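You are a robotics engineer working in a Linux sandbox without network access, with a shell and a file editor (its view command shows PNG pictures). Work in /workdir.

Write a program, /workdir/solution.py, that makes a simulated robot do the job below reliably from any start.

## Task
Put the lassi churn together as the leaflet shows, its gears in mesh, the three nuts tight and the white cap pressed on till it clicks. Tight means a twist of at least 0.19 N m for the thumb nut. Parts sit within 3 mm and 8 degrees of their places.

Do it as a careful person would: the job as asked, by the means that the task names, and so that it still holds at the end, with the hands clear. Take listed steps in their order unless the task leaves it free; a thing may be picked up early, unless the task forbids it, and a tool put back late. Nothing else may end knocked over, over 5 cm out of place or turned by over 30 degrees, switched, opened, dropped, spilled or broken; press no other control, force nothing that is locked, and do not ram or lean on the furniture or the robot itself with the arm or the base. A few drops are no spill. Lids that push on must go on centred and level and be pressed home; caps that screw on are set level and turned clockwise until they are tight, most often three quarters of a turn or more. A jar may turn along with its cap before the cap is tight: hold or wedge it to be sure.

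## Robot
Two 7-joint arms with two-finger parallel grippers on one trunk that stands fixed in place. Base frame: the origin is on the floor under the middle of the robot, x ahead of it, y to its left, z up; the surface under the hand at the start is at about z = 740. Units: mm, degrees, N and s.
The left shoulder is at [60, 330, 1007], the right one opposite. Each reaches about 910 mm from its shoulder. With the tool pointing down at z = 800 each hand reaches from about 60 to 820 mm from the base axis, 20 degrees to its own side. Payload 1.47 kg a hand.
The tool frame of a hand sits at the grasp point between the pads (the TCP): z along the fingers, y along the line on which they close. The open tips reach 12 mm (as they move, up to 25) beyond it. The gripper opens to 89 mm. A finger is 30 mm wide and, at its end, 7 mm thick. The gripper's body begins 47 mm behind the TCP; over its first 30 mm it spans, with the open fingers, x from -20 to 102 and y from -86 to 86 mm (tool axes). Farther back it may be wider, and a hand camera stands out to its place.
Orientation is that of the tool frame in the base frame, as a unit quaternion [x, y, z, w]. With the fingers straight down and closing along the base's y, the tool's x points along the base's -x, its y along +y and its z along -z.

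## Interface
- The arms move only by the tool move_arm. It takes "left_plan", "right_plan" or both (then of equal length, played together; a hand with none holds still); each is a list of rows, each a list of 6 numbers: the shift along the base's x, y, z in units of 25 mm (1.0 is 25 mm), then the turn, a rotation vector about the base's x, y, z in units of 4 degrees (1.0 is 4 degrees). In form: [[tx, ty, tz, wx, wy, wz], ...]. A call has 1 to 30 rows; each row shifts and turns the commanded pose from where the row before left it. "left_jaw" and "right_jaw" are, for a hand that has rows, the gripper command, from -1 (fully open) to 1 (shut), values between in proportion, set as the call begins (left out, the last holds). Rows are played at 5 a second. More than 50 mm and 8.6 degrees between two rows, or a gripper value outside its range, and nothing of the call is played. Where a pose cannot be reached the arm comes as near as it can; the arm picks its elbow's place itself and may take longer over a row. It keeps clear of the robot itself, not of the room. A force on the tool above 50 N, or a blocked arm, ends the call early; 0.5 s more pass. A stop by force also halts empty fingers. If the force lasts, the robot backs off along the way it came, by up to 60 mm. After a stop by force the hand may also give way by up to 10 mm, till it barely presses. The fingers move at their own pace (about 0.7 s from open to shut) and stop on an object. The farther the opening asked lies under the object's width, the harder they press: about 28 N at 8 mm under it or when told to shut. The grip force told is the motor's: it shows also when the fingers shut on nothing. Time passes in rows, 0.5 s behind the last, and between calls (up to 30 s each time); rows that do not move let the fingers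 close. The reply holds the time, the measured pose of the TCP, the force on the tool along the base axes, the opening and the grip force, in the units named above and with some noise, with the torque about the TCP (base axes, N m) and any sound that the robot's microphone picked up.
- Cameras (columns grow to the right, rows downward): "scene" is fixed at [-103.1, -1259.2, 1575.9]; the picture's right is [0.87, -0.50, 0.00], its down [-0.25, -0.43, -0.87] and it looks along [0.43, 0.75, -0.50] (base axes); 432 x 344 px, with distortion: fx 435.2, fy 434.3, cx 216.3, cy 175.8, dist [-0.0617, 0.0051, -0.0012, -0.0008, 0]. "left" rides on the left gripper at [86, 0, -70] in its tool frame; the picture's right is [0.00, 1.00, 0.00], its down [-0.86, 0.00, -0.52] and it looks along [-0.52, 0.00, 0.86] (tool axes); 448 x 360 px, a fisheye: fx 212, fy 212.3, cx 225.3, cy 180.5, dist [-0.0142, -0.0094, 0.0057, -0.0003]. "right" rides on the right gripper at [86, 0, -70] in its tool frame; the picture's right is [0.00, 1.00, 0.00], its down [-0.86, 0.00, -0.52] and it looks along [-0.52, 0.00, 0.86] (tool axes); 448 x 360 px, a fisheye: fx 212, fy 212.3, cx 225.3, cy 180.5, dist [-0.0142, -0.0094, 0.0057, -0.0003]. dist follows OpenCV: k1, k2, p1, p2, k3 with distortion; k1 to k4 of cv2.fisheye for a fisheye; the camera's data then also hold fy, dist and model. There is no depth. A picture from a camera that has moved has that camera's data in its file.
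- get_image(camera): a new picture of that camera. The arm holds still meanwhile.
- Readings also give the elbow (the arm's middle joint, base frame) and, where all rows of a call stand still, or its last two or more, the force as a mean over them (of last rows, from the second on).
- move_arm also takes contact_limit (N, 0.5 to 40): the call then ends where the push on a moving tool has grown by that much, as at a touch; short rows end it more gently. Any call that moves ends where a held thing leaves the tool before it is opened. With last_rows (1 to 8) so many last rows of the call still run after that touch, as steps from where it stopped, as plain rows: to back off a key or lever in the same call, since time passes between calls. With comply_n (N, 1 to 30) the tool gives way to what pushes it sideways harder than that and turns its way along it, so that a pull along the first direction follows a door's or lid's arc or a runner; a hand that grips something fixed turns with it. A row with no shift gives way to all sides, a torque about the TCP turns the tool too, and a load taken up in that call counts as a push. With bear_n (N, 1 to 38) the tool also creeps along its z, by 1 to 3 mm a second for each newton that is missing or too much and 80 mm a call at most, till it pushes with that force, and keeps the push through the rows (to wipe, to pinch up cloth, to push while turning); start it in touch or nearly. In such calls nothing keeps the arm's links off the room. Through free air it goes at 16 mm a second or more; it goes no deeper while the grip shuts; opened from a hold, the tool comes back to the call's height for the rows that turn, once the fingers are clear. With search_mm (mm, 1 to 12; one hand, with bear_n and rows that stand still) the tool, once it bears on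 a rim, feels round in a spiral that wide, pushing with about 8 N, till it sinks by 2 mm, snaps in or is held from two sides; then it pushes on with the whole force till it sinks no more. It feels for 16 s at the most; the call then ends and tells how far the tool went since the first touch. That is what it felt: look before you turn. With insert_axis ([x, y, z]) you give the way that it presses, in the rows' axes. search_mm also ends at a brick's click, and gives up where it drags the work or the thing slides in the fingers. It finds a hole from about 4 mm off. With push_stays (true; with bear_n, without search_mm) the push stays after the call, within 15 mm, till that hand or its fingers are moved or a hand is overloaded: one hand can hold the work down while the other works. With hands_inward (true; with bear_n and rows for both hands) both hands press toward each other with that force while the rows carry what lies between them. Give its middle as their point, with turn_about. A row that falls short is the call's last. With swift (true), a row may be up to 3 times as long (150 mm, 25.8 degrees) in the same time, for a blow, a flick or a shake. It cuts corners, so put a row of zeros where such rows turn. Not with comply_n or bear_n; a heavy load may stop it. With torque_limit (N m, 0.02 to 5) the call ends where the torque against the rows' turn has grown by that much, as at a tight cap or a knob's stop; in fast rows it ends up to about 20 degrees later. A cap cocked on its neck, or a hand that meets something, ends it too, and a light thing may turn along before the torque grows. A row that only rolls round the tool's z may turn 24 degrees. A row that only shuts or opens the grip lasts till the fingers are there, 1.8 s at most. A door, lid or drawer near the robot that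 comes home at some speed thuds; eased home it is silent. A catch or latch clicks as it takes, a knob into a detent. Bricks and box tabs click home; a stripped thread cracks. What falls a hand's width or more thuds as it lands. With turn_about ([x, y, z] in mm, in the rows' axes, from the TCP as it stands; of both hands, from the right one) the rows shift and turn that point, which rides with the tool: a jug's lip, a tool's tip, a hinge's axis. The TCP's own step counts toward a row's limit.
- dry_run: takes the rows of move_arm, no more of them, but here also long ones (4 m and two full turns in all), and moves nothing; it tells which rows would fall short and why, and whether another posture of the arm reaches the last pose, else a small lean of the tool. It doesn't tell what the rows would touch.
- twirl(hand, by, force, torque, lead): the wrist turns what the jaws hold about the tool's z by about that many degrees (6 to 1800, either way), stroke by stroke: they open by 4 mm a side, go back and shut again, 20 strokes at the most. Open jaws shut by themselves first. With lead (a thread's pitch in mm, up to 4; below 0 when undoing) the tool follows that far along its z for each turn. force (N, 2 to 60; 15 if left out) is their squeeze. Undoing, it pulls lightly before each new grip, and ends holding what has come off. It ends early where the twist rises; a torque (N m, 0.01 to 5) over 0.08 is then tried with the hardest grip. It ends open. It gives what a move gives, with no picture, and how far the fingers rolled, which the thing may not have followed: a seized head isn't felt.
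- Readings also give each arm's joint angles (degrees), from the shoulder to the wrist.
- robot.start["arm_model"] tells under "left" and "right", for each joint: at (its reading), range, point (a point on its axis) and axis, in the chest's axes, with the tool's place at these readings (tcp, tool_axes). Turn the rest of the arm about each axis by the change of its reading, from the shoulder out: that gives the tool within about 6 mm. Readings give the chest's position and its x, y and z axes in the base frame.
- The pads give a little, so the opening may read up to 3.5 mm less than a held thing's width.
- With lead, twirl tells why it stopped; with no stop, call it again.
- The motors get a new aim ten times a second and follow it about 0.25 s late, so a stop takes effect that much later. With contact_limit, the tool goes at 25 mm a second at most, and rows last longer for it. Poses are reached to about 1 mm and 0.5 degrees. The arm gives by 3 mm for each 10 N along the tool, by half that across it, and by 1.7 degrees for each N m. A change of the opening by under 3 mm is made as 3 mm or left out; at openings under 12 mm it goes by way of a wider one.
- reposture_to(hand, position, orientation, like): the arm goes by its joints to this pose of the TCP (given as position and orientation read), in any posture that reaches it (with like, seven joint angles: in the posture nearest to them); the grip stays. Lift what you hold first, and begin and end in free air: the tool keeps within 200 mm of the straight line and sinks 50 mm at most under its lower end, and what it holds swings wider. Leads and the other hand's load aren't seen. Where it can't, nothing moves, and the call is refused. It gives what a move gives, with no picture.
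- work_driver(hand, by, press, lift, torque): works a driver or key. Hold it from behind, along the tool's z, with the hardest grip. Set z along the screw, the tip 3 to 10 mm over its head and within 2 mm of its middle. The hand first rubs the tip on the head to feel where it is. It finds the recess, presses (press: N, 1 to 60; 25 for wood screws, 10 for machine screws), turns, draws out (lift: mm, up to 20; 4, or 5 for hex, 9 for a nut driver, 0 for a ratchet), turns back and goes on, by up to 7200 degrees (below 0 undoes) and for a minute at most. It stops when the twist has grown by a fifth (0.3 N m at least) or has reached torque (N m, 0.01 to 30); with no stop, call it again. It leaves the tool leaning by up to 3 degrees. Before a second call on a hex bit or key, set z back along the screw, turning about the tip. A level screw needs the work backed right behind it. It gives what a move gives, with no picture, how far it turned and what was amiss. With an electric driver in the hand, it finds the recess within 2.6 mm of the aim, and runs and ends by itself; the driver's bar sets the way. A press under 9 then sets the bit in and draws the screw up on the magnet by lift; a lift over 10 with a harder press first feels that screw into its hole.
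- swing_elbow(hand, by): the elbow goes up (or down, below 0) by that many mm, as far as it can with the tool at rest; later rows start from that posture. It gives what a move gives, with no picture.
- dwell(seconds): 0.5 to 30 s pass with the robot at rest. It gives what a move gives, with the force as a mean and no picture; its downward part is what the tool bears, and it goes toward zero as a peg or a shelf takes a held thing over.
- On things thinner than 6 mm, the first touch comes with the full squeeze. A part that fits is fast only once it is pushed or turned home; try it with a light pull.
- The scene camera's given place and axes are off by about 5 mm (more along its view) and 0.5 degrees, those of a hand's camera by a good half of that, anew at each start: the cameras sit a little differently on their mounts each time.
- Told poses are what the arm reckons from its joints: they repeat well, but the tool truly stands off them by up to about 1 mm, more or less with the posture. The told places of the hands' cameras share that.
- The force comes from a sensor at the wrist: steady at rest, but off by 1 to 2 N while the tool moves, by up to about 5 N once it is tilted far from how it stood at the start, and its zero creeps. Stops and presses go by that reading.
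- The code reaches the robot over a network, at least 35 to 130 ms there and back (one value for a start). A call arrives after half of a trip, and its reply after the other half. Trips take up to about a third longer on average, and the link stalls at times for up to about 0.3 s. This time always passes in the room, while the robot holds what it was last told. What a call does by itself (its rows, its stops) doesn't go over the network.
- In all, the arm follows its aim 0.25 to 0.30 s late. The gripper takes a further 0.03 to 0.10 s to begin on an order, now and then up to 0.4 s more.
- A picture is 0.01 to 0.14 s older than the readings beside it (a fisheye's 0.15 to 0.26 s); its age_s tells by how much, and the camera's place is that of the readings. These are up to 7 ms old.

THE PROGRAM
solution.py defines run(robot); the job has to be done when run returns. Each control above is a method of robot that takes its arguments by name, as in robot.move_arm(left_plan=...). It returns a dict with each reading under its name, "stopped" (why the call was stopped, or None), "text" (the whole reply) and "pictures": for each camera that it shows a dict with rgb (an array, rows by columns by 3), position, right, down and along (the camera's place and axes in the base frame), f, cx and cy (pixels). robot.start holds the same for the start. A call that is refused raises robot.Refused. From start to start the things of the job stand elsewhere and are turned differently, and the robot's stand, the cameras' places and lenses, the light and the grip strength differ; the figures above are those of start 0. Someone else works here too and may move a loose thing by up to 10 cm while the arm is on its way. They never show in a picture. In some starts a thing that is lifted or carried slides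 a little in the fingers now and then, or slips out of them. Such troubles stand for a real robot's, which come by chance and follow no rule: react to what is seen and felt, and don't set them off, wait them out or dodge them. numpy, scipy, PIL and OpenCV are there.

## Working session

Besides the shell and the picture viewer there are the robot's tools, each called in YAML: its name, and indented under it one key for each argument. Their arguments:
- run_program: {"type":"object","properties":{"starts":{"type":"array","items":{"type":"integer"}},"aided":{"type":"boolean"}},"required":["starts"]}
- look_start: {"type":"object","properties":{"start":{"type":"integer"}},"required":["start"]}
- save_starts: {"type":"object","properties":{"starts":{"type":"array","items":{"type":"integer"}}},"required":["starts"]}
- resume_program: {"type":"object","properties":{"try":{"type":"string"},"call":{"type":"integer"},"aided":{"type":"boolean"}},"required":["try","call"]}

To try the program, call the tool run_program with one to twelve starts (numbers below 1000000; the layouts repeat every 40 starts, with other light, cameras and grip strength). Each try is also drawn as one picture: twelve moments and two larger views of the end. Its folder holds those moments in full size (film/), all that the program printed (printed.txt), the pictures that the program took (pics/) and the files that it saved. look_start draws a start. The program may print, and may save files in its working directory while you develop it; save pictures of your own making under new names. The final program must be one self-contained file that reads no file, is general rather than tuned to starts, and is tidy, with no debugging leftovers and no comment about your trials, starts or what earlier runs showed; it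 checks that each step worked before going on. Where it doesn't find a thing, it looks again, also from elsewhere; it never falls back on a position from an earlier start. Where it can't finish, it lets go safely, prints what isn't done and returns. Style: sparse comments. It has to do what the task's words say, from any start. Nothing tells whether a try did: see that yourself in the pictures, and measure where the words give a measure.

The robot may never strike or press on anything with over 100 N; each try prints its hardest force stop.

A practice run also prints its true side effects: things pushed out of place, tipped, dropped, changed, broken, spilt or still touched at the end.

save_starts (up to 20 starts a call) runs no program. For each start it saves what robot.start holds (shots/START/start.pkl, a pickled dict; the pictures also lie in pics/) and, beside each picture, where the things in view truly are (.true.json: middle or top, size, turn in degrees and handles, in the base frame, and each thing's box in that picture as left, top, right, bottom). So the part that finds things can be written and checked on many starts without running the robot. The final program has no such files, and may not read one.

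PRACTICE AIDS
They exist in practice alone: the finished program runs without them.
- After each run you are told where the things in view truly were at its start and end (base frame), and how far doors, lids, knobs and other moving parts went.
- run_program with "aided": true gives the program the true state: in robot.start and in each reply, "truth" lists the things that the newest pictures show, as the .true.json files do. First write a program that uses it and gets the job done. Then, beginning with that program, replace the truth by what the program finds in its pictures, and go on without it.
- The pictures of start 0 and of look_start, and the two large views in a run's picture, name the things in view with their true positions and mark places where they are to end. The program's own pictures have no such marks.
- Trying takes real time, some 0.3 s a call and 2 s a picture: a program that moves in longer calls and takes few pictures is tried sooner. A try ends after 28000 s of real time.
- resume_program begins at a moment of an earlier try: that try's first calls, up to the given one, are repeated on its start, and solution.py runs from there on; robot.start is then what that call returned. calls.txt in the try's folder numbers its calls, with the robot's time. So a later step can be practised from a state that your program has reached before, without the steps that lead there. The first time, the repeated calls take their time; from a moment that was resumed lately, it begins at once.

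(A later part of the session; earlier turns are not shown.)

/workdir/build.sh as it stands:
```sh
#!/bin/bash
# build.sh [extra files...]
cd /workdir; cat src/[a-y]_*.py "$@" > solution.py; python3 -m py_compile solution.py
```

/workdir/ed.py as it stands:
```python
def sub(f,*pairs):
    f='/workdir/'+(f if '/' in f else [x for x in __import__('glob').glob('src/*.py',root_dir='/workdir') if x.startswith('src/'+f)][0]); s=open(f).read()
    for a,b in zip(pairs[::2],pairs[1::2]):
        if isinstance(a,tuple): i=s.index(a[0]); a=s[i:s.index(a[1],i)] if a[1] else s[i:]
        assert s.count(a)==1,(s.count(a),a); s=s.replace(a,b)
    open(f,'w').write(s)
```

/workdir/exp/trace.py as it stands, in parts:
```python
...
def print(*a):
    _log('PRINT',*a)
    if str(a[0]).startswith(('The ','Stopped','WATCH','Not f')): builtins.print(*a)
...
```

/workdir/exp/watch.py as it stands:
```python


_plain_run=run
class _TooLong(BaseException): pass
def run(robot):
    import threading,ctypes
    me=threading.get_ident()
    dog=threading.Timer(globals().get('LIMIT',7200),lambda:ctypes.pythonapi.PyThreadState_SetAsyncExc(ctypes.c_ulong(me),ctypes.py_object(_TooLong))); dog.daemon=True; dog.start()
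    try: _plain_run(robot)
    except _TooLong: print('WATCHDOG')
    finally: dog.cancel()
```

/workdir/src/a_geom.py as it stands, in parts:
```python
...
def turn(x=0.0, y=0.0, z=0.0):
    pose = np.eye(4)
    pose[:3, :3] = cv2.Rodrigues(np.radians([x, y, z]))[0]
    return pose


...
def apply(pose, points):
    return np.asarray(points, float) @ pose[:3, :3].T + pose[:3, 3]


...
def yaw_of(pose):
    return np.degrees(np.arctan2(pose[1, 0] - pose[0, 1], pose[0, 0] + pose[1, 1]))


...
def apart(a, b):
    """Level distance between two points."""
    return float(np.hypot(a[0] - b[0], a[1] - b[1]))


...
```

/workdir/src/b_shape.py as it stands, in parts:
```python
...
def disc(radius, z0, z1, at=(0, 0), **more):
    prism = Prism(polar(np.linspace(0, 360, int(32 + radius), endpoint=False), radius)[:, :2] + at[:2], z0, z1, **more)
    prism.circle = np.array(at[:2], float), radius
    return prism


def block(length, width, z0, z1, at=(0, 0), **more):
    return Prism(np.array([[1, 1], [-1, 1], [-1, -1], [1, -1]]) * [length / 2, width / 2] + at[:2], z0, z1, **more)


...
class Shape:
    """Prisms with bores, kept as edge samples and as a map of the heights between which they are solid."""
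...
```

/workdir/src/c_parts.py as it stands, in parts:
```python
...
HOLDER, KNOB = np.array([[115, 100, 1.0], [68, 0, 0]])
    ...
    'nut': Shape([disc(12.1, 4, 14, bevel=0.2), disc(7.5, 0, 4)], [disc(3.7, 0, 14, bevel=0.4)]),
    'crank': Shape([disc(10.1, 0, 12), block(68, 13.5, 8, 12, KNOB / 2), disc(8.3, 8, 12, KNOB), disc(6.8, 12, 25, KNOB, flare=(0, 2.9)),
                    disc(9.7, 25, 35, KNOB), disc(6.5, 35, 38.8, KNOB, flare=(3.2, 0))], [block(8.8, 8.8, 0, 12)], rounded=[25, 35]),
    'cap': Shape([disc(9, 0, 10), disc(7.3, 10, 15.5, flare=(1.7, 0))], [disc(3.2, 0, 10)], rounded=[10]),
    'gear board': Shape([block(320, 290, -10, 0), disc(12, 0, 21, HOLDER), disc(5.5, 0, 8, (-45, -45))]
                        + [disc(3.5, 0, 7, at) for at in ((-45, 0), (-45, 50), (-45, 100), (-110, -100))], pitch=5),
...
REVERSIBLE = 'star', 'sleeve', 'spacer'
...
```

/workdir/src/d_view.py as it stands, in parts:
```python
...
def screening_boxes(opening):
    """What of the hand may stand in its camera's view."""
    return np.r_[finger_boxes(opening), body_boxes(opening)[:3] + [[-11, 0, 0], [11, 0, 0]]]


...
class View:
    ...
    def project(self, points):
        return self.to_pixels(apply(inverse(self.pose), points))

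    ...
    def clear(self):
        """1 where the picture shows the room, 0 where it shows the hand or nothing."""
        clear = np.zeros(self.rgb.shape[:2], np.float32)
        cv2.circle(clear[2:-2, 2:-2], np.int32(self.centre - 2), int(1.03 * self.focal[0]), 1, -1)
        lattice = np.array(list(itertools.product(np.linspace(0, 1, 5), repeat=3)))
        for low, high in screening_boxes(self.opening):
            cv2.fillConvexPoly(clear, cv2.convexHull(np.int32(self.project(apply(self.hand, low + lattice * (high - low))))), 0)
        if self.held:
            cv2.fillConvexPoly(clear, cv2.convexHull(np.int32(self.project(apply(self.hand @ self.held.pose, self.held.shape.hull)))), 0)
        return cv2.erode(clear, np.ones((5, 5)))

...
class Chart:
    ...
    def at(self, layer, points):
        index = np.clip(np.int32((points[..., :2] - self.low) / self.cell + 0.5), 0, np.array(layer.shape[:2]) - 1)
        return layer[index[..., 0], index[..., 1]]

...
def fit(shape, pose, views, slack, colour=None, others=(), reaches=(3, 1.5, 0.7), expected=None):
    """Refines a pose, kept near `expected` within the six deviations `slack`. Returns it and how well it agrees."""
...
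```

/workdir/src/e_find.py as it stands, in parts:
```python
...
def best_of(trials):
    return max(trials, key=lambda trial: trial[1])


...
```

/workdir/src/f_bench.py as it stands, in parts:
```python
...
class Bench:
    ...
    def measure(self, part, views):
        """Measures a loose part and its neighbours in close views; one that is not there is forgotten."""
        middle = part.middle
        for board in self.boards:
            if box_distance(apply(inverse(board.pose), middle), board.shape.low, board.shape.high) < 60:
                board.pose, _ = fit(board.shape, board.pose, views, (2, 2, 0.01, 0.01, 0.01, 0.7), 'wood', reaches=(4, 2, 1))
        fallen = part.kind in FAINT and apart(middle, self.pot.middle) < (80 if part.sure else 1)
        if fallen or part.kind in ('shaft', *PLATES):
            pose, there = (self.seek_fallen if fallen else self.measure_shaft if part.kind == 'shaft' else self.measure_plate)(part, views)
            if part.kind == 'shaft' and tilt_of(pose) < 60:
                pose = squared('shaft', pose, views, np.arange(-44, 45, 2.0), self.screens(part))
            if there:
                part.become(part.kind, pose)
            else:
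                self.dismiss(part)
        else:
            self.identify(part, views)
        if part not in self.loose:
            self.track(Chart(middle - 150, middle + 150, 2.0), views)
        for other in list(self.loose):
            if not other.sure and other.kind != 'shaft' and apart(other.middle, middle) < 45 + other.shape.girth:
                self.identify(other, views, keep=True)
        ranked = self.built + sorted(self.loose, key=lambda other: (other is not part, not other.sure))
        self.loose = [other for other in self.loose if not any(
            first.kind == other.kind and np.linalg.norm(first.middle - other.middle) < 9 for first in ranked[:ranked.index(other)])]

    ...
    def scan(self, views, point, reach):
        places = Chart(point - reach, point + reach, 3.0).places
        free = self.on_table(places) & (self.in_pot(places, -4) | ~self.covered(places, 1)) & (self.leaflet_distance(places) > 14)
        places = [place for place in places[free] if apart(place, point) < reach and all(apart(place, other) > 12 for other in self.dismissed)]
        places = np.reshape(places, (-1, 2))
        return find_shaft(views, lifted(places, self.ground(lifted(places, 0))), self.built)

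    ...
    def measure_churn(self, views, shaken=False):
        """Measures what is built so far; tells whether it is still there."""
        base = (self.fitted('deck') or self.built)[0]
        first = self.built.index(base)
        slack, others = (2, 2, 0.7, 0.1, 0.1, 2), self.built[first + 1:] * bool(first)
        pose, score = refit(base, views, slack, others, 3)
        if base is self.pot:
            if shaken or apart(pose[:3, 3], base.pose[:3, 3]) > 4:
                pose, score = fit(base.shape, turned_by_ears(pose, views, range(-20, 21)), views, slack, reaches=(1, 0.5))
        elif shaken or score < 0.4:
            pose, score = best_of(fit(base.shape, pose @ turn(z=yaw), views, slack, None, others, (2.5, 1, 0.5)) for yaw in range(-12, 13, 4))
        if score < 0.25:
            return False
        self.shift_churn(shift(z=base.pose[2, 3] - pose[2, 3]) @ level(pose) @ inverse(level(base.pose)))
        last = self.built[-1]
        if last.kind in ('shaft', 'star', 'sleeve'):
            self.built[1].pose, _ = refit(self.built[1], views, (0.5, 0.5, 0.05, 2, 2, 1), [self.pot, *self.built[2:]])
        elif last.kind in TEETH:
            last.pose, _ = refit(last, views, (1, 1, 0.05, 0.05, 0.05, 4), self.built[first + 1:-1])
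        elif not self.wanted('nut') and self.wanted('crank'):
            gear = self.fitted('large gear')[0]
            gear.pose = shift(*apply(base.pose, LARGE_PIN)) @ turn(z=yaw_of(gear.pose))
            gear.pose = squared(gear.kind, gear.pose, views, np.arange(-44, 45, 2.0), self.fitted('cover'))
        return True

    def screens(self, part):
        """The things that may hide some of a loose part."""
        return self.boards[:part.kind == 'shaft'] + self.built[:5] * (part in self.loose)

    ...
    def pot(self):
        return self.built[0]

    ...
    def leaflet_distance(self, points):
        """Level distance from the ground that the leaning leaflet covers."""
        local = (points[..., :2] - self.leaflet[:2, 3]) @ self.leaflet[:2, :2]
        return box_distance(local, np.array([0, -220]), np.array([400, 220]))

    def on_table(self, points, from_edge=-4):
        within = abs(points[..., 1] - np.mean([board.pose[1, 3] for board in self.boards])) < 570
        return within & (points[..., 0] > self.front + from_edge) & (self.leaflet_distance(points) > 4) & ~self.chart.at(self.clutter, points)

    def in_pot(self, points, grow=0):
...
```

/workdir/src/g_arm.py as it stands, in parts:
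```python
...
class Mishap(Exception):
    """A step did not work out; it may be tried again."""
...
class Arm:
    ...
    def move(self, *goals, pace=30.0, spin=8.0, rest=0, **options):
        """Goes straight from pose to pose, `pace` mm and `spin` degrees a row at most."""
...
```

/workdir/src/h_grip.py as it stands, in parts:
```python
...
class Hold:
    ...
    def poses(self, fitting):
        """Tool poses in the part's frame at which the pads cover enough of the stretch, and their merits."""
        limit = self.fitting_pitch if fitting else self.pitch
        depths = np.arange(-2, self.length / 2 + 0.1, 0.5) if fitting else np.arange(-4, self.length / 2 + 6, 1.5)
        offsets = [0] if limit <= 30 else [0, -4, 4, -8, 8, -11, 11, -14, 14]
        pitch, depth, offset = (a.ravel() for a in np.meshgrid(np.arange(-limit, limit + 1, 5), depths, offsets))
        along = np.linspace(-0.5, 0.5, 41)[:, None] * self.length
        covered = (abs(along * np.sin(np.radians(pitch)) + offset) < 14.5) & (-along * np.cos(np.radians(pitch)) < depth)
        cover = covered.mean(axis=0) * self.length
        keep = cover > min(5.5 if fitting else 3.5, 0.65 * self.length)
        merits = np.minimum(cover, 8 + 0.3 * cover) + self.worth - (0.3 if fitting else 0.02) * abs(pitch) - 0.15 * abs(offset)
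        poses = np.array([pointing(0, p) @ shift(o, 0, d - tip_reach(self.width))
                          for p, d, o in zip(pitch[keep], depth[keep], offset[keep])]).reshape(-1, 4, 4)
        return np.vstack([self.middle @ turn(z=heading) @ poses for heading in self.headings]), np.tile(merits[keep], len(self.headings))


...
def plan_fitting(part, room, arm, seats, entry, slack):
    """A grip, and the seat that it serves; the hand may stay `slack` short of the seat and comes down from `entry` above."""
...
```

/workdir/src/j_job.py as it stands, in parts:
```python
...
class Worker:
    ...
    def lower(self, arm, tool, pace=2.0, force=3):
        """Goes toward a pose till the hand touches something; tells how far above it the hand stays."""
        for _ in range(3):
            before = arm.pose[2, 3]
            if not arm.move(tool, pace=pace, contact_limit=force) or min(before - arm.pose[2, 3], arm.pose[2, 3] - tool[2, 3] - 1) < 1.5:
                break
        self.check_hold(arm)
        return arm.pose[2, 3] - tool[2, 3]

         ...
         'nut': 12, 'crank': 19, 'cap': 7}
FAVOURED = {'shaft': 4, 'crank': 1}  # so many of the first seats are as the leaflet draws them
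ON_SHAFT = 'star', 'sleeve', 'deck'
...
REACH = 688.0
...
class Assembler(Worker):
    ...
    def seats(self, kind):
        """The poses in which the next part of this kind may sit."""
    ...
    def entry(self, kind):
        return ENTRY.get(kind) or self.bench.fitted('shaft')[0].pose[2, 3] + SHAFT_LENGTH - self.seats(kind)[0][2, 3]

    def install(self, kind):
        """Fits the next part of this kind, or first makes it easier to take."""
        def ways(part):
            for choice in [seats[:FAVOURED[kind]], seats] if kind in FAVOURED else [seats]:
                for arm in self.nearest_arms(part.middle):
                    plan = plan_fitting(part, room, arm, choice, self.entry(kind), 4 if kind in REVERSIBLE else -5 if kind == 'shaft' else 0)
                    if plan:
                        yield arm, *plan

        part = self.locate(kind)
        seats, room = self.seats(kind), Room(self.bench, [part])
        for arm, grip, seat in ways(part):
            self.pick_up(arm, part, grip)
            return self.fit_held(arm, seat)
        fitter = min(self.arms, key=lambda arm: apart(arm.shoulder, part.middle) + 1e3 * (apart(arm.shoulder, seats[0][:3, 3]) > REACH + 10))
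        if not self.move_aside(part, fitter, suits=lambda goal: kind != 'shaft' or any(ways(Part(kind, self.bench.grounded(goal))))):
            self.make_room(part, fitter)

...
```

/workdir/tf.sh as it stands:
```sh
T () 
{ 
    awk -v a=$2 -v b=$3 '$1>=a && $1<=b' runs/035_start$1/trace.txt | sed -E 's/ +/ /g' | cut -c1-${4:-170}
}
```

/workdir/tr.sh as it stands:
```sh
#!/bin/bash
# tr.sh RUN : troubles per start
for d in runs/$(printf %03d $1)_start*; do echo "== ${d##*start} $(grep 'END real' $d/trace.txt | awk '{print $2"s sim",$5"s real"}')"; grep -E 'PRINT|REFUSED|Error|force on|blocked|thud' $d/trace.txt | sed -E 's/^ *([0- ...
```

```bash
cd /workdir && mkdir -p old && mv src/base0.py src/base1.py old/ ; ls src; cat > t_tmp.py <<'E'
from ed import sub
sub('c_',
"""    'crank': Shape([disc(10.1, 0, 12), block(68, 13.5, 8, 12, KNOB / 2), disc(8.3, 8, 12, KNOB), disc(6.8, 12, 25, KNOB, flare=(0, 2.9)),
                    disc(9.7, 25, 35, KNOB), disc(6.5, 35, 38.8, KNOB, flare=(3.2, 0))], [block(8.8, 8.8, 0, 12)], rounded=[25, 35]),
""",
"""    'crank': Shape([disc(10.1, 0, 12), block(68, 13.5, 8, 12, KNOB / 2), disc(8.3, 8, 12, KNOB),
                    disc(6.8, 12, 25, KNOB, flare=(0, 2.9)), disc(9.7, 25, 35, KNOB), disc(6.5, 35, 38.8, KNOB, flare=(3.2, 0))],
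                   [block(8.8, 8.8, 0, 12)], rounded=[25, 35]),
""")
sub('d_',
"""        for low, high in screening_boxes(self.opening):
            cv2.fillConvexPoly(clear, cv2.convexHull(np.int32(self.project(apply(self.hand, low + lattice * (high - low))))), 0)
        if self.held:
            cv2.fillConvexPoly(clear, cv2.convexHull(np.int32(self.project(apply(self.hand @ self.held.pose, self.held.shape.hull)))), 0)
""",
"""        screens = [low + lattice * (high - low) for low, high in screening_boxes(self.opening)]
        if self.held:
            screens.append(apply(self.held.pose, self.held.shape.hull))
        for points in screens:
            cv2.fillConvexPoly(clear, cv2.convexHull(np.int32(self.project(apply(self.hand, points)))), 0)
""")
sub('f_',
"""            pose, there = (self.seek_fallen if fallen else self.measure_shaft if part.kind == 'shaft' else self.measure_plate)(part, views)
""",
"""            method = self.seek_fallen if fallen else self.measure_shaft if part.kind == 'shaft' else self.measure_plate
            pose, there = method(part, views)
""",
"""        places = [place for place in places[free] if apart(place, point) < reach and all(apart(place, other) > 12 for other in self.dismissed)]
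        places = np.reshape(places, (-1, 2))
""",
"""        places = np.reshape([place for place in places[free] if apart(place, point) < reach
                             and all(apart(place, other) > 12 for other in self.dismissed)], (-1, 2))
""",
"""            pose, score = best_of(fit(base.shape, pose @ turn(z=yaw), views, slack, None, others, (2.5, 1, 0.5)) for yaw in range(-12, 13, 4))
""",
"""            starts = [pose @ turn(z=yaw) for yaw in range(-12, 13, 4)]
            pose, score = best_of(fit(base.shape, start, views, slack, None, others, (2.5, 1, 0.5)) for start in starts)
""",
"""        return within & (points[..., 0] > self.front + from_edge) & (self.leaflet_distance(points) > 4) & ~self.chart.at(self.clutter, points)
""",
"""        within &= points[..., 0] > self.front + from_edge
        return within & (self.leaflet_distance(points) > 4) & ~self.chart.at(self.clutter, points)
""")
sub('h_',
"""        return np.vstack([self.middle @ turn(z=heading) @ poses for heading in self.headings]), np.tile(merits[keep], len(self.headings))
""",
"""        poses = np.vstack([self.middle @ turn(z=heading) @ poses for heading in self.headings])
        return poses, np.tile(merits[keep], len(self.headings))
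""")
sub('j_',
"""            if not arm.move(tool, pace=pace, contact_limit=force) or min(before - arm.pose[2, 3], arm.pose[2, 3] - tool[2, 3] - 1) < 1.5:
""",
"""            touched = arm.move(tool, pace=pace, contact_limit=force)
            if not touched or before - arm.pose[2, 3] < 1.5 or arm.pose[2, 3] - tool[2, 3] < 2.5:
""",
"""                    plan = plan_fitting(part, room, arm, choice, self.entry(kind), 4 if kind in REVERSIBLE else -5 if kind == 'shaft' else 0)
""",
"""                    plan = plan_fitting(part, room, arm, choice, self.entry(kind), SHORT.get(kind, 0))
""",
"""FAVOURED = {""",
"""SHORT = {'shaft': -5, 'star': 4, 'sleeve': 4, 'spacer': 4}  # how far above its seat the hand may have to let go of a part
FAVOURED = {""",
"""        fitter = min(self.arms, key=lambda arm: apart(arm.shoulder, part.middle) + 1e3 * (apart(arm.shoulder, seats[0][:3, 3]) > REACH + 10))
""",
"""        fitter = min(self.arms, key=lambda arm: (apart(arm.shoulder, seats[0][:3, 3]) > REACH + 10, apart(arm.shoulder, part.middle)))
""")
E
python t_tmp.py; awk 'length>136 {print FILENAME": "$0}' src/*.py
cat > exp/firstlook.py <<'E'


_Bench=Bench; _cnt=[0]
def Bench(views):
    b=_Bench(views); _cnt[0]+=1
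    builtins.print('look',_cnt[0],b.pot.pose[:3,3],round(yaw_of(b.pot.pose)),len(b.loose),[v.camera.mount[:3,3] for v in (views[0],views[-1])])
    if _cnt[0]<3: raise Mishap('harness')
    return b
_st=Assembler.see_through
def _st2(s,kind):
    if kind=='star': raise Mishap('harness done')
    return _st(s,kind)
Assembler.see_through=_st2
LIMIT=1500
E
./build.sh && python lint.py; ./build.sh exp/trace.py exp/firstlook.py exp/watch.py
```

```text
a_geom.py
b_shape.py
c_parts.py
d_view.py
e_find.py
f_bench.py
g_arm.py
h_grip.py
j_job.py
unused arg let_go self
unused arg measure_held self
unused arg prove_tight self
136 2405
```

run_program:
  starts: [2,13,18,24]
  aided: true

```text
start 2: the program ran to its end; ended at 290 s after 154 calls; force stops 0; side effects: none; picture: runs/036_start2/film.png
truly, at the start (base frame, mm): churn pot middle [557.0, 55.0, 788.0], turned -95.0 degrees; whisk shaft middle [610.0, -120.0, 801.0], turned -90.0 degrees; whisk star middle [692.0, -207.0, 747.0], turned -159.0 degrees; whisk star middle [684.0, -293.0, 747.0], turned 3.0 degrees; whisk sleeve middle [411.0, -153.0, 758.0], turned -50.0 degrees; gear deck middle [558.0, 402.0, 772.0], turned -94.0 degrees; small gear middle [529.0, -244.0, 757.0], turned 138.0 degrees; middle gear middle [367.0, -217.0, 757.0], turned -42.0 degrees; large gear middle [500.0, -336.0, 776.0], turned -3.0 degrees; cover spacer middle [485.0, -130.0, 758.0], turned -123.0 degrees; cover spacer middle [351.0, -283.0, 758.0], turned -32.0 degrees; cover spacer middle [654.0, -379.0, 747.0], turned -177.0 degrees; gear cover middle [401.0, 487.0, 766.0], turned -94.0 degrees; churn crank middle [372.0, 160.0, 756.0], turned -149.0 degrees; thumb nut middle [358.0, -115.0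, 757.0], turned -177.0 degrees; thumb nut middle [328.0, -332.0, 751.0], turned -122.0 degrees
truly, at the end (base frame, mm): churn pot middle [557.0, 55.0, 789.0], turned -95.0 degrees; whisk shaft middle [557.0, 55.0, 795.0], turned -94.0 degrees; whisk star middle [692.0, -207.0, 747.0], turned -159.0 degrees; whisk star middle [684.0, -293.0, 747.0], turned 3.0 degrees; whisk sleeve middle [411.0, -153.0, 758.0], turned -50.0 degrees; gear deck middle [558.0, 402.0, 772.0], turned -94.0 degrees; small gear middle [529.0, -244.0, 757.0], turned 138.0 degrees; middle gear middle [367.0, -217.0, 757.0], turned -42.0 degrees; large gear middle [500.0, -336.0, 776.0], turned -3.0 degrees; cover spacer middle [485.0, -130.0, 758.0], turned -123.0 degrees; cover spacer middle [351.0, -283.0, 758.0], turned -32.0 degrees; cover spacer middle [654.0, -379.0, 747.0], turned -177.0 degrees; gear cover middle [401.0, 487.0, 766.0], turned -94.0 degrees; churn crank middle [372.0, 160.0, 756.0], turned -149.0 degrees; thumb nut middle [358.0, -115.0, 757.0], turned -177.0 degrees; thumb nut middle [328.0, -332.0, 751.0], turned -122.0 degrees
look 1 [556.2  55.4 740. ] 85 17 [array([3.5, 0.7, 3.2]), array([-1.1, -1.9,  4.6])]
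look 2 [556.9  55.3 740. ] 85 17 [array([3.1, 0.1, 2.9]), array([-1. , -2.5,  4.7])]
look 3 [556.9  54.7 740. ] 85 19 [array([ 3.5, -0.2,  2.5]), array([-1.3, -2.3,  4.5])]
Stopped: harness done
Not fitted: star, sleeve, star, deck, small gear, middle gear, large gear, spacer, spacer, spacer, cover, nut, nut, nut, crank, cap.

start 13: the program ran to its end; ended at 580 s after 281 calls; force stops 0; side effects: none; picture: runs/036_start13/film.png
truly, at the start (base frame, mm): churn pot middle [543.0, 60.0, 788.0], turned -89.0 degrees; whisk shaft middle [610.0, -120.0, 801.0], turned -90.0 degrees; whisk star middle [680.0, -253.0, 752.0], turned -161.0 degrees; whisk star middle [609.0, -344.0, 757.0], turned -73.0 degrees; whisk sleeve middle [364.0, -253.0, 758.0], turned 62.0 degrees; gear deck middle [549.0, 402.0, 772.0], turned -101.0 degrees; small gear middle [361.0, -64.0, 753.0], turned 103.0 degrees; middle gear middle [512.0, -207.0, 757.0], turned 3.0 degrees; large gear middle [523.0, -126.0, 776.0], turned 97.0 degrees; cover spacer middle [469.0, -124.0, 758.0], turned -86.0 degrees; cover spacer middle [344.0, -167.0, 758.0], turned -91.0 degrees; cover spacer middle [325.0, -125.0, 748.0], turned -81.0 degrees; gear cover middle [340.0, 458.0, 763.0], turned -38.0 degrees; churn crank middle [369.0, 142.0, 751.0], turned 10.0 degrees; thumb nut middle [425.0, -291.0, 757.0], turned 100.0 degrees; thumb nut middle [329.0, -354.0, 751.0], turned -72.0 degrees
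truly, at the end (base frame, mm): churn pot middle [543.0, 60.0, 789.0], turned -89.0 degrees; whisk shaft middle [543.0, 60.0, 795.0], turned 91.0 degrees; whisk star middle [680.0, -253.0, 752.0], turned -161.0 degrees; whisk star middle [609.0, -344.0, 757.0], turned -73.0 degrees; whisk sleeve middle [364.0, -253.0, 758.0], turned 62.0 degrees; gear deck middle [549.0, 402.0, 772.0], turned -101.0 degrees; small gear middle [361.0, -64.0, 753.0], turned 103.0 degrees; middle gear middle [512.0, -207.0, 757.0], turned 3.0 degrees; large gear middle [523.0, -126.0, 776.0], turned 97.0 degrees; cover spacer middle [469.0, -124.0, 758.0], turned -86.0 degrees; cover spacer middle [344.0, -167.0, 758.0], turned -91.0 degrees; cover spacer middle [325.0, -125.0, 748.0], turned -81.0 degrees; gear cover middle [340.0, 458.0, 763.0], turned -38.0 degrees; churn crank middle [369.0, 142.0, 751.0], turned 10.0 degrees; thumb nut middle [425.0, -291.0, 757.0], turned 100.0 degrees; thumb nut middle [329.0, -354.0, 751.0], turned -72.0 degrees
look 1 [542.9  60.2 740. ] 90 17 [array([2.1, 0.7, 1. ]), array([1.5, 2.7, 1.4])]
look 2 [541.7  59.3 740. ] 91 17 [array([1.9, 1. , 0.9]), array([1.5, 3.2, 1.5])]
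look 3 [542.   59.5 740. ] 91 17 [array([1.1, 1.8, 1.6]), array([1.6, 3.6, 1.8])]
Stopped: harness done
Not fitted: star, sleeve, star, deck, small gear, middle gear, large gear, spacer, spacer, spacer, cover, nut, nut, nut, crank, cap.

start 18: the program ran to its end; ended at 324 s after 178 calls; force stops 0; side effects: none; picture: runs/036_start18/film.png
truly, at the start (base frame, mm): churn pot middle [669.0, 162.0, 788.0], turned -90.0 degrees; whisk shaft middle [760.0, -20.0, 801.0], turned -90.0 degrees; whisk star middle [821.0, -118.0, 753.0], turned -78.0 degrees; whisk star middle [823.0, -211.0, 753.0], turned 47.0 degrees; whisk sleeve middle [533.0, 8.0, 758.0], turned -82.0 degrees; gear deck middle [732.0, 500.0, 772.0], turned 92.0 degrees; small gear middle [645.0, -3.0, 757.0], turned -141.0 degrees; middle gear middle [687.0, -73.0, 757.0], turned 119.0 degrees; large gear middle [676.0, -166.0, 776.0], turned -92.0 degrees; cover spacer middle [503.0, -167.0, 758.0], turned 170.0 degrees; cover spacer middle [551.0, -131.0, 758.0], turned 85.0 degrees; cover spacer middle [496.0, -68.0, 758.0], turned -89.0 degrees; gear cover middle [537.0, 495.0, 766.0], turned 179.0 degrees; churn crank middle [575.0, 339.0, 767.0], turned -66.0 degrees; thumb nut middle [477.0, -5.0, 751.0], turned -30.0 degrees; thumb nut middle [557.0, -31.0, 757.0], turned -4.0 degrees
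truly, at the end (base frame, mm): churn pot middle [563.0, 125.0, 789.0], turned -88.0 degrees; whisk shaft middle [563.0, 125.0, 795.0], turned -89.0 degrees; whisk star middle [821.0, -117.0, 753.0], turned -78.0 degrees; whisk star middle [823.0, -211.0, 753.0], turned 47.0 degrees; whisk sleeve middle [533.0, 8.0, 758.0], turned -82.0 degrees; gear deck middle [732.0, 500.0, 772.0], turned 92.0 degrees; small gear middle [645.0, -3.0, 757.0], turned -141.0 degrees; middle gear middle [687.0, -72.0, 757.0], turned 119.0 degrees; large gear middle [676.0, -165.0, 776.0], turned -92.0 degrees; cover spacer middle [503.0, -167.0, 758.0], turned 170.0 degrees; cover spacer middle [551.0, -131.0, 758.0], turned 85.0 degrees; cover spacer middle [496.0, -68.0, 758.0], turned -88.0 degrees; gear cover middle [537.0, 495.0, 766.0], turned 179.0 degrees; churn crank middle [575.0, 339.0, 767.0], turned -66.0 degrees; thumb nut middle [477.0, -5.0, 751.0], turned -30.0 degrees; thumb nut middle [557.0, -31.0, 757.0], turned -4.0 degrees
look 1 [669.7 162.4 740. ] 90 17 [array([-1.1, -2.6, -2.1]), array([2. , 3.1, 8.9])]
look 2 [669.7 162.6 740. ] 91 17 [array([-1.4, -2.8, -2.8]), array([2.2, 2.8, 8.7])]
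look 3 [668.6 161.6 740. ] 91 17 [array([-1.5, -3.4, -2.8]), array([1.6, 2.6, 8.3])]
Stopped: harness done
Not fitted: star, sleeve, star, deck, small gear, middle gear, large gear, spacer, spacer, spacer, cover, nut, nut, nut, crank, cap.

start 24: the program ran to its end; ended at 322 s after 179 calls; force stops 0; side effects: none; picture: runs/036_start24/film.png
truly, at the start (base frame, mm): churn pot middle [617.0, -54.0, 788.0], turned -91.0 degrees; whisk shaft middle [660.0, -220.0, 801.0], turned -90.0 degrees; whisk star middle [740.0, -308.0, 747.0], turned -168.0 degrees; whisk star middle [725.0, -414.0, 753.0], turned -92.0 degrees; whisk sleeve middle [390.0, -354.0, 758.0], turned 77.0 degrees; gear deck middle [603.0, 237.0, 772.0], turned -92.0 degrees; small gear middle [546.0, -221.0, 757.0], turned -164.0 degrees; middle gear middle [568.0, -344.0, 757.0], turned 14.0 degrees; large gear middle [604.0, -455.0, 776.0], turned -92.0 degrees; cover spacer middle [533.0, -285.0, 758.0], turned 154.0 degrees; cover spacer middle [376.0, -312.0, 748.0], turned -149.0 degrees; cover spacer middle [598.0, -210.0, 758.0], turned 41.0 degrees; gear cover middle [420.0, 344.0, 767.0], turned 157.0 degrees; churn crank middle [371.0, 81.0, 751.0], turned -13.0 degrees; thumb nut middle [487.0, -186.0, 757.0], turned -121.0 degrees; thumb nut middle [409.0, -426.0, 757.0], turned -106.0 degrees
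truly, at the end (base frame, mm): churn pot middle [600.0, -38.0, 789.0], turned -91.0 degrees; whisk shaft middle [600.0, -38.0, 795.0], turned -91.0 degrees; whisk star middle [740.0, -308.0, 747.0], turned -168.0 degrees; whisk star middle [725.0, -414.0, 753.0], turned -92.0 degrees; whisk sleeve middle [390.0, -354.0, 758.0], turned 77.0 degrees; gear deck middle [603.0, 237.0, 772.0], turned -92.0 degrees; small gear middle [546.0, -221.0, 757.0], turned -163.0 degrees; middle gear middle [568.0, -344.0, 757.0], turned 15.0 degrees; large gear middle [604.0, -455.0, 776.0], turned -92.0 degrees; cover spacer middle [533.0, -285.0, 758.0], turned 154.0 degrees; cover spacer middle [376.0, -312.0, 748.0], turned -149.0 degrees; cover spacer middle [598.0, -210.0, 758.0], turned 41.0 degrees; gear cover middle [420.0, 344.0, 767.0], turned 157.0 degrees; churn crank middle [371.0, 81.0, 751.0], turned -13.0 degrees; thumb nut middle [487.0, -186.0, 757.0], turned -121.0 degrees; thumb nut middle [409.0, -426.0, 757.0], turned -106.0 degrees
look 1 [617.2 -54.3 740. ] 88 17 [array([ 0.3, -4.2,  1.2]), array([ 1.4, -0.9,  1.9])]
look 2 [617.1 -53.9 740. ] 89 17 [array([ 0. , -3.4,  1.9]), array([ 0.6, -0.6,  2.2])]
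look 3 [615.7 -53.8 740. ] 89 18 [array([-1. , -3.4,  2. ]), array([0.8, 0.2, 2.5])]
Stopped: harness done
Not fitted: star, sleeve, star, deck, small gear, middle gear, large gear, spacer, spacer, spacer, cover, nut, nut, nut, crank, cap.
```

```bash
cd /workdir && ./tr.sh 36; sed -i 's/035/036/' tf.sh; . ./tf.sh; T 13 60 281 165 | head -90
```

```text
== 13 580s sim 805s real
  40 First look: harness x2
  144 shaft: the shaft slipped out of the fingers
  215 > move_arm {} heard: thud | stopped in row 6 (left hand): the held thing left the tool
  216 shaft: the shaft slipped out of the fingers
  278 Stopped: harness done
  281 
== 18 324s sim 472s real
  40 First look: harness x2
  176 Stopped: harness done
  178 
== 2 290s sim 432s real
  40 First look: harness x2
  152 Stopped: harness done
  154 
== 24 322s sim 476s real
  40 First look: harness x2
  177 Stopped: harness done
  179 
 78 134 find_plate => deck [547.8 403.3 760.5] y-100.6 t0.2 s0.60
 78 134 find_plate => cover [372.5 435.4 760.1] y-36.9 t11.9 s0.40
 78 134 PRINT First look: harness
 94 182 > move_arm {'left_jaw': -1.0} left hand out of reach, approached as far as the arm can: row 3 (row 3: joint 7 at its end (1 is at the shoulder); short by 6.0
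 113 208 > move_arm {'right_jaw': -1.0} right hand out of reach, approached as far as the arm can: row 4 (row 4: joint 7 at its end (1 is at the shoulder); short by 
 116 213 find_plate => deck [548. 401.9 760.9] y-100.7 t0.2 s0.62
 116 213 find_plate => cover [372. 434.7 759.6] y-37.2 t11.0 s0.44
 116 213 begin => [('pot', [542.0, 59.0]), ('deck', [548.0, 402.0]), ('cover', [339.0, 457.0]), ('shaft', [609.0, -121.0]), ('star', [680.0, -256.0]), ('star', [608.
 116 213 see_through ======== shaft real 357
 125 257 refit => shaft [121, 125] d[ 0.4 0.5 0.9 -0.2 -0.3 -1.5] s0.61 ERR[ 1. 2.2 -0.3] y-1.6 T0
 125 257 refit => shaft [121, 125] d[ 0.4 0.4 0.9 -0.1 -0.4 -31.1] s0.61 ERR[ 1. 2.2 -0.3] y-1.3 T0
 125 257 refit => shaft [121, 125] d[ 0.4 0.5 0.9 -0.3 -0.3 28.9] s0.60 ERR[ 0.9 2.2 -0.3] y-1.2 T0
 125 257 locate => shaft real 390
 125 257 take right shaft [ 610.7 -117.6 854.5] h88 t0 skew 0 hold [ -0. -0. 102.8] h90 t0 w8 o24
 130 265 refit => shaft [130] d[ 0.5 0.3 -0. 0. -0. -0.7] s0.70 ERR[ 1.5 2.4 -0.3] y-2.3 T0
 132 268 lower => -0.3 at [ 611.6 -117.9 854.2] h88 t0 F[-0.2 0.2 0.3]
 133 270 take => w8.2 F[0. 0.1 0.1] grip 28.3
 135 271 refit => HELD shaft [135] d[-0.7 0.2 -0. 0. 0. 0.1] s0.59 ERR[ 0.6 3.3 -0.3] y0.7 T0
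 143 283 > move_arm {} stopped in row 3 (right hand): the held thing left the tool
 144 285 PRINT shaft: the shaft slipped out of the fingers
 153 297 find_shaft => [149, 153] [355.1 -63.7 749.6] y-8.2 t95.0 s0.46 ERR[ 21.6 -82.6 -2.7] y33.8 T93
 193 373 find_plate => deck [548. 402.1 760.6] y-100.7 t0.3 s0.57
 193 373 find_plate => cover [372.8 434. 760. ] y-37.1 t11.5 s0.40
 193 373 find_shaft => [159, 163] [419.4 48. 749.2] y-133.8 t92.6 s0.64 ERR[ 3.7 -0.6 -1. ] y-1.8 T93
 193 373 survey => [('star', [680.0, -256.0]), ('star', [608.0, -344.0]), ('small gear', [362.0, -66.0]), ('middle gear', [512.0, -208.0]), ('large gear', [522.0, -1
 203 421 find_shaft => [200, 203] [412.1 49.1 750. ] y-132.2 t94.8 s0.58 ERR[-3.3 0.5 -2.1] y-0.2 T93
 203 421 locate => shaft real 632
 203 421 take left shaft [358.7 -7. 769.3] h-133 t49 skew -0 hold [-23.9 0. 76.1] h0 t45 w8 o24
 208 436 refit => shaft [208] d[ 0.2 0.9 -0. -0. -0. -0.5] s0.43 ERR[-3.5 1.8 -0.8] y-0.7 T93
 210 439 lower => -0.4 at [358.4 -5.2 768.9] h-133 t49 F[-0.5 -0.1 -0.5]
 211 441 take => w8.2 F[-1. -0.3 0.6] grip 28.6
 213 442 refit => HELD shaft [213] d[-0.1 -1.2 0. -0. 0. -0.9] s0.59 ERR[-1.1 -0.6 -0.8] y1.7 T93
 215 446 > move_arm {} heard: thud | stopped in row 6 (left hand): the held thing left the tool
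 216 447 PRINT shaft: the shaft slipped out of the fingers
 225 458 find_shaft => [221, 225] [413. 38.1 750.2] y-137.4 t94.7 s0.69 ERR[-2.2 -0.7 -0.8] y0.6 T94
 225 458 locate => shaft real 679
 225 458 take left shaft [379.3 7.8 770.2] h-138 t9 skew -0 hold [-22.7 0. 44. ] h0 t85 w8 o24
 230 481 refit => shaft [230] d[ 0.3 -0.1 0. 0. -0. -0.1] s0.63 ERR[-1.9 -0.7 0.2] y0.5 T94
 232 484 lower => -0.2 at [379. 8. 770.] h-138 t9 F[-0.4 0. -0.6]
 233 485 take => w8.2 F[-0.5 -0.1 -0.4] grip 28.3
 235 486 refit => HELD shaft [235] d[-0.6 -0.9 0. 0. 0. -1.4] s0.38 ERR[-1.5 -1.8 0.1] y2.3 T94
 236 488 set_down [452. 256. 760.3] y142.6 t93.8 tool [416.2 283.9 780.1] h142 t9
 240 500 lower => 0.4 at [416.3 283.9 780.5] h142 t9 F[-0.4 -0.3 -1.1]
 249 510 find_shaft => [246, 249] [451.1 255.7 760.2] y142.9 t94.3 s0.70 ERR[-1.7 0.4 -0.5] y0.9 T94
 249 510 locate => shaft real 735
 249 510 take left shaft [383. 308.1 778.7] h143 t49 skew 0 hold [-23.9 0. 84.6] h0 t45 w8 o24
 255 528 refit => shaft [255] d[ 0.7 -0.7 -0. -0. 0. 0. ] s0.69 ERR[-1. -0.3 0.2] y1.0 T94
 257 530 lower => 0.5 at [383.8 308.2 779.2] h142 t49 F[-0.1 -0.2 -0.8]
 258 532 take => w8.2 F[-0.5 -0.2 -0.4] grip 28.1
 260 533 refit => HELD shaft [260] d[-0.1 0.5 0. -0. 0. -0.4] s0.63 ERR[-1.2 -0.3 -0. ] y0.5 T94
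 271 555 refit => pot [267, 271] d[-0.9 0. -1.8 -0.2 0.2 -0.6] s0.51 ERR[-0.2 -0.1 -1.3] y-0.2 T0
 271 555 measure_held => d[ 0.1 -0.9 0. -0. -0. 1.2] ERR[ 0.4 -0.7 0.5] y-0.3 T0
 273 558 insert [542.7 59.7 745.7] y0.8 t0.0 mouth [0. 0.] off [-0.5 -0.5 0.4]
 274 561 lower => 2.0 at [518.1 59.5 831.1] h1 t45 F[-1.3 0.4 3.5]
 274 561 insert => True
 278 566 refit => shaft [278] d[ 0.4 -0.3 0.1 -0.2 1.5 -0. ] s0.59 ERR[ 1.4 -0.4 -0.3] y-0.4 T0
 278 566 PRINT Stopped: harness done
 281 580 PRINT Not fitted: star, sleeve, star, deck, small gear, middle gear, large gear, spacer, spacer, spacer, cover, nut, nut, nut, crank, cap.
 281 580 END real 805 MB 392
```

```bash
cd /workdir && rm -rf bak_036 && cp -r src bak_036 && ./build.sh exp/trace.py exp/watch.py && sed -i "s/'LIMIT',7200/'LIMIT',9000/" exp/watch.py && ./build.sh exp/trace.py exp/watch.py
```

```text
(no output)
```

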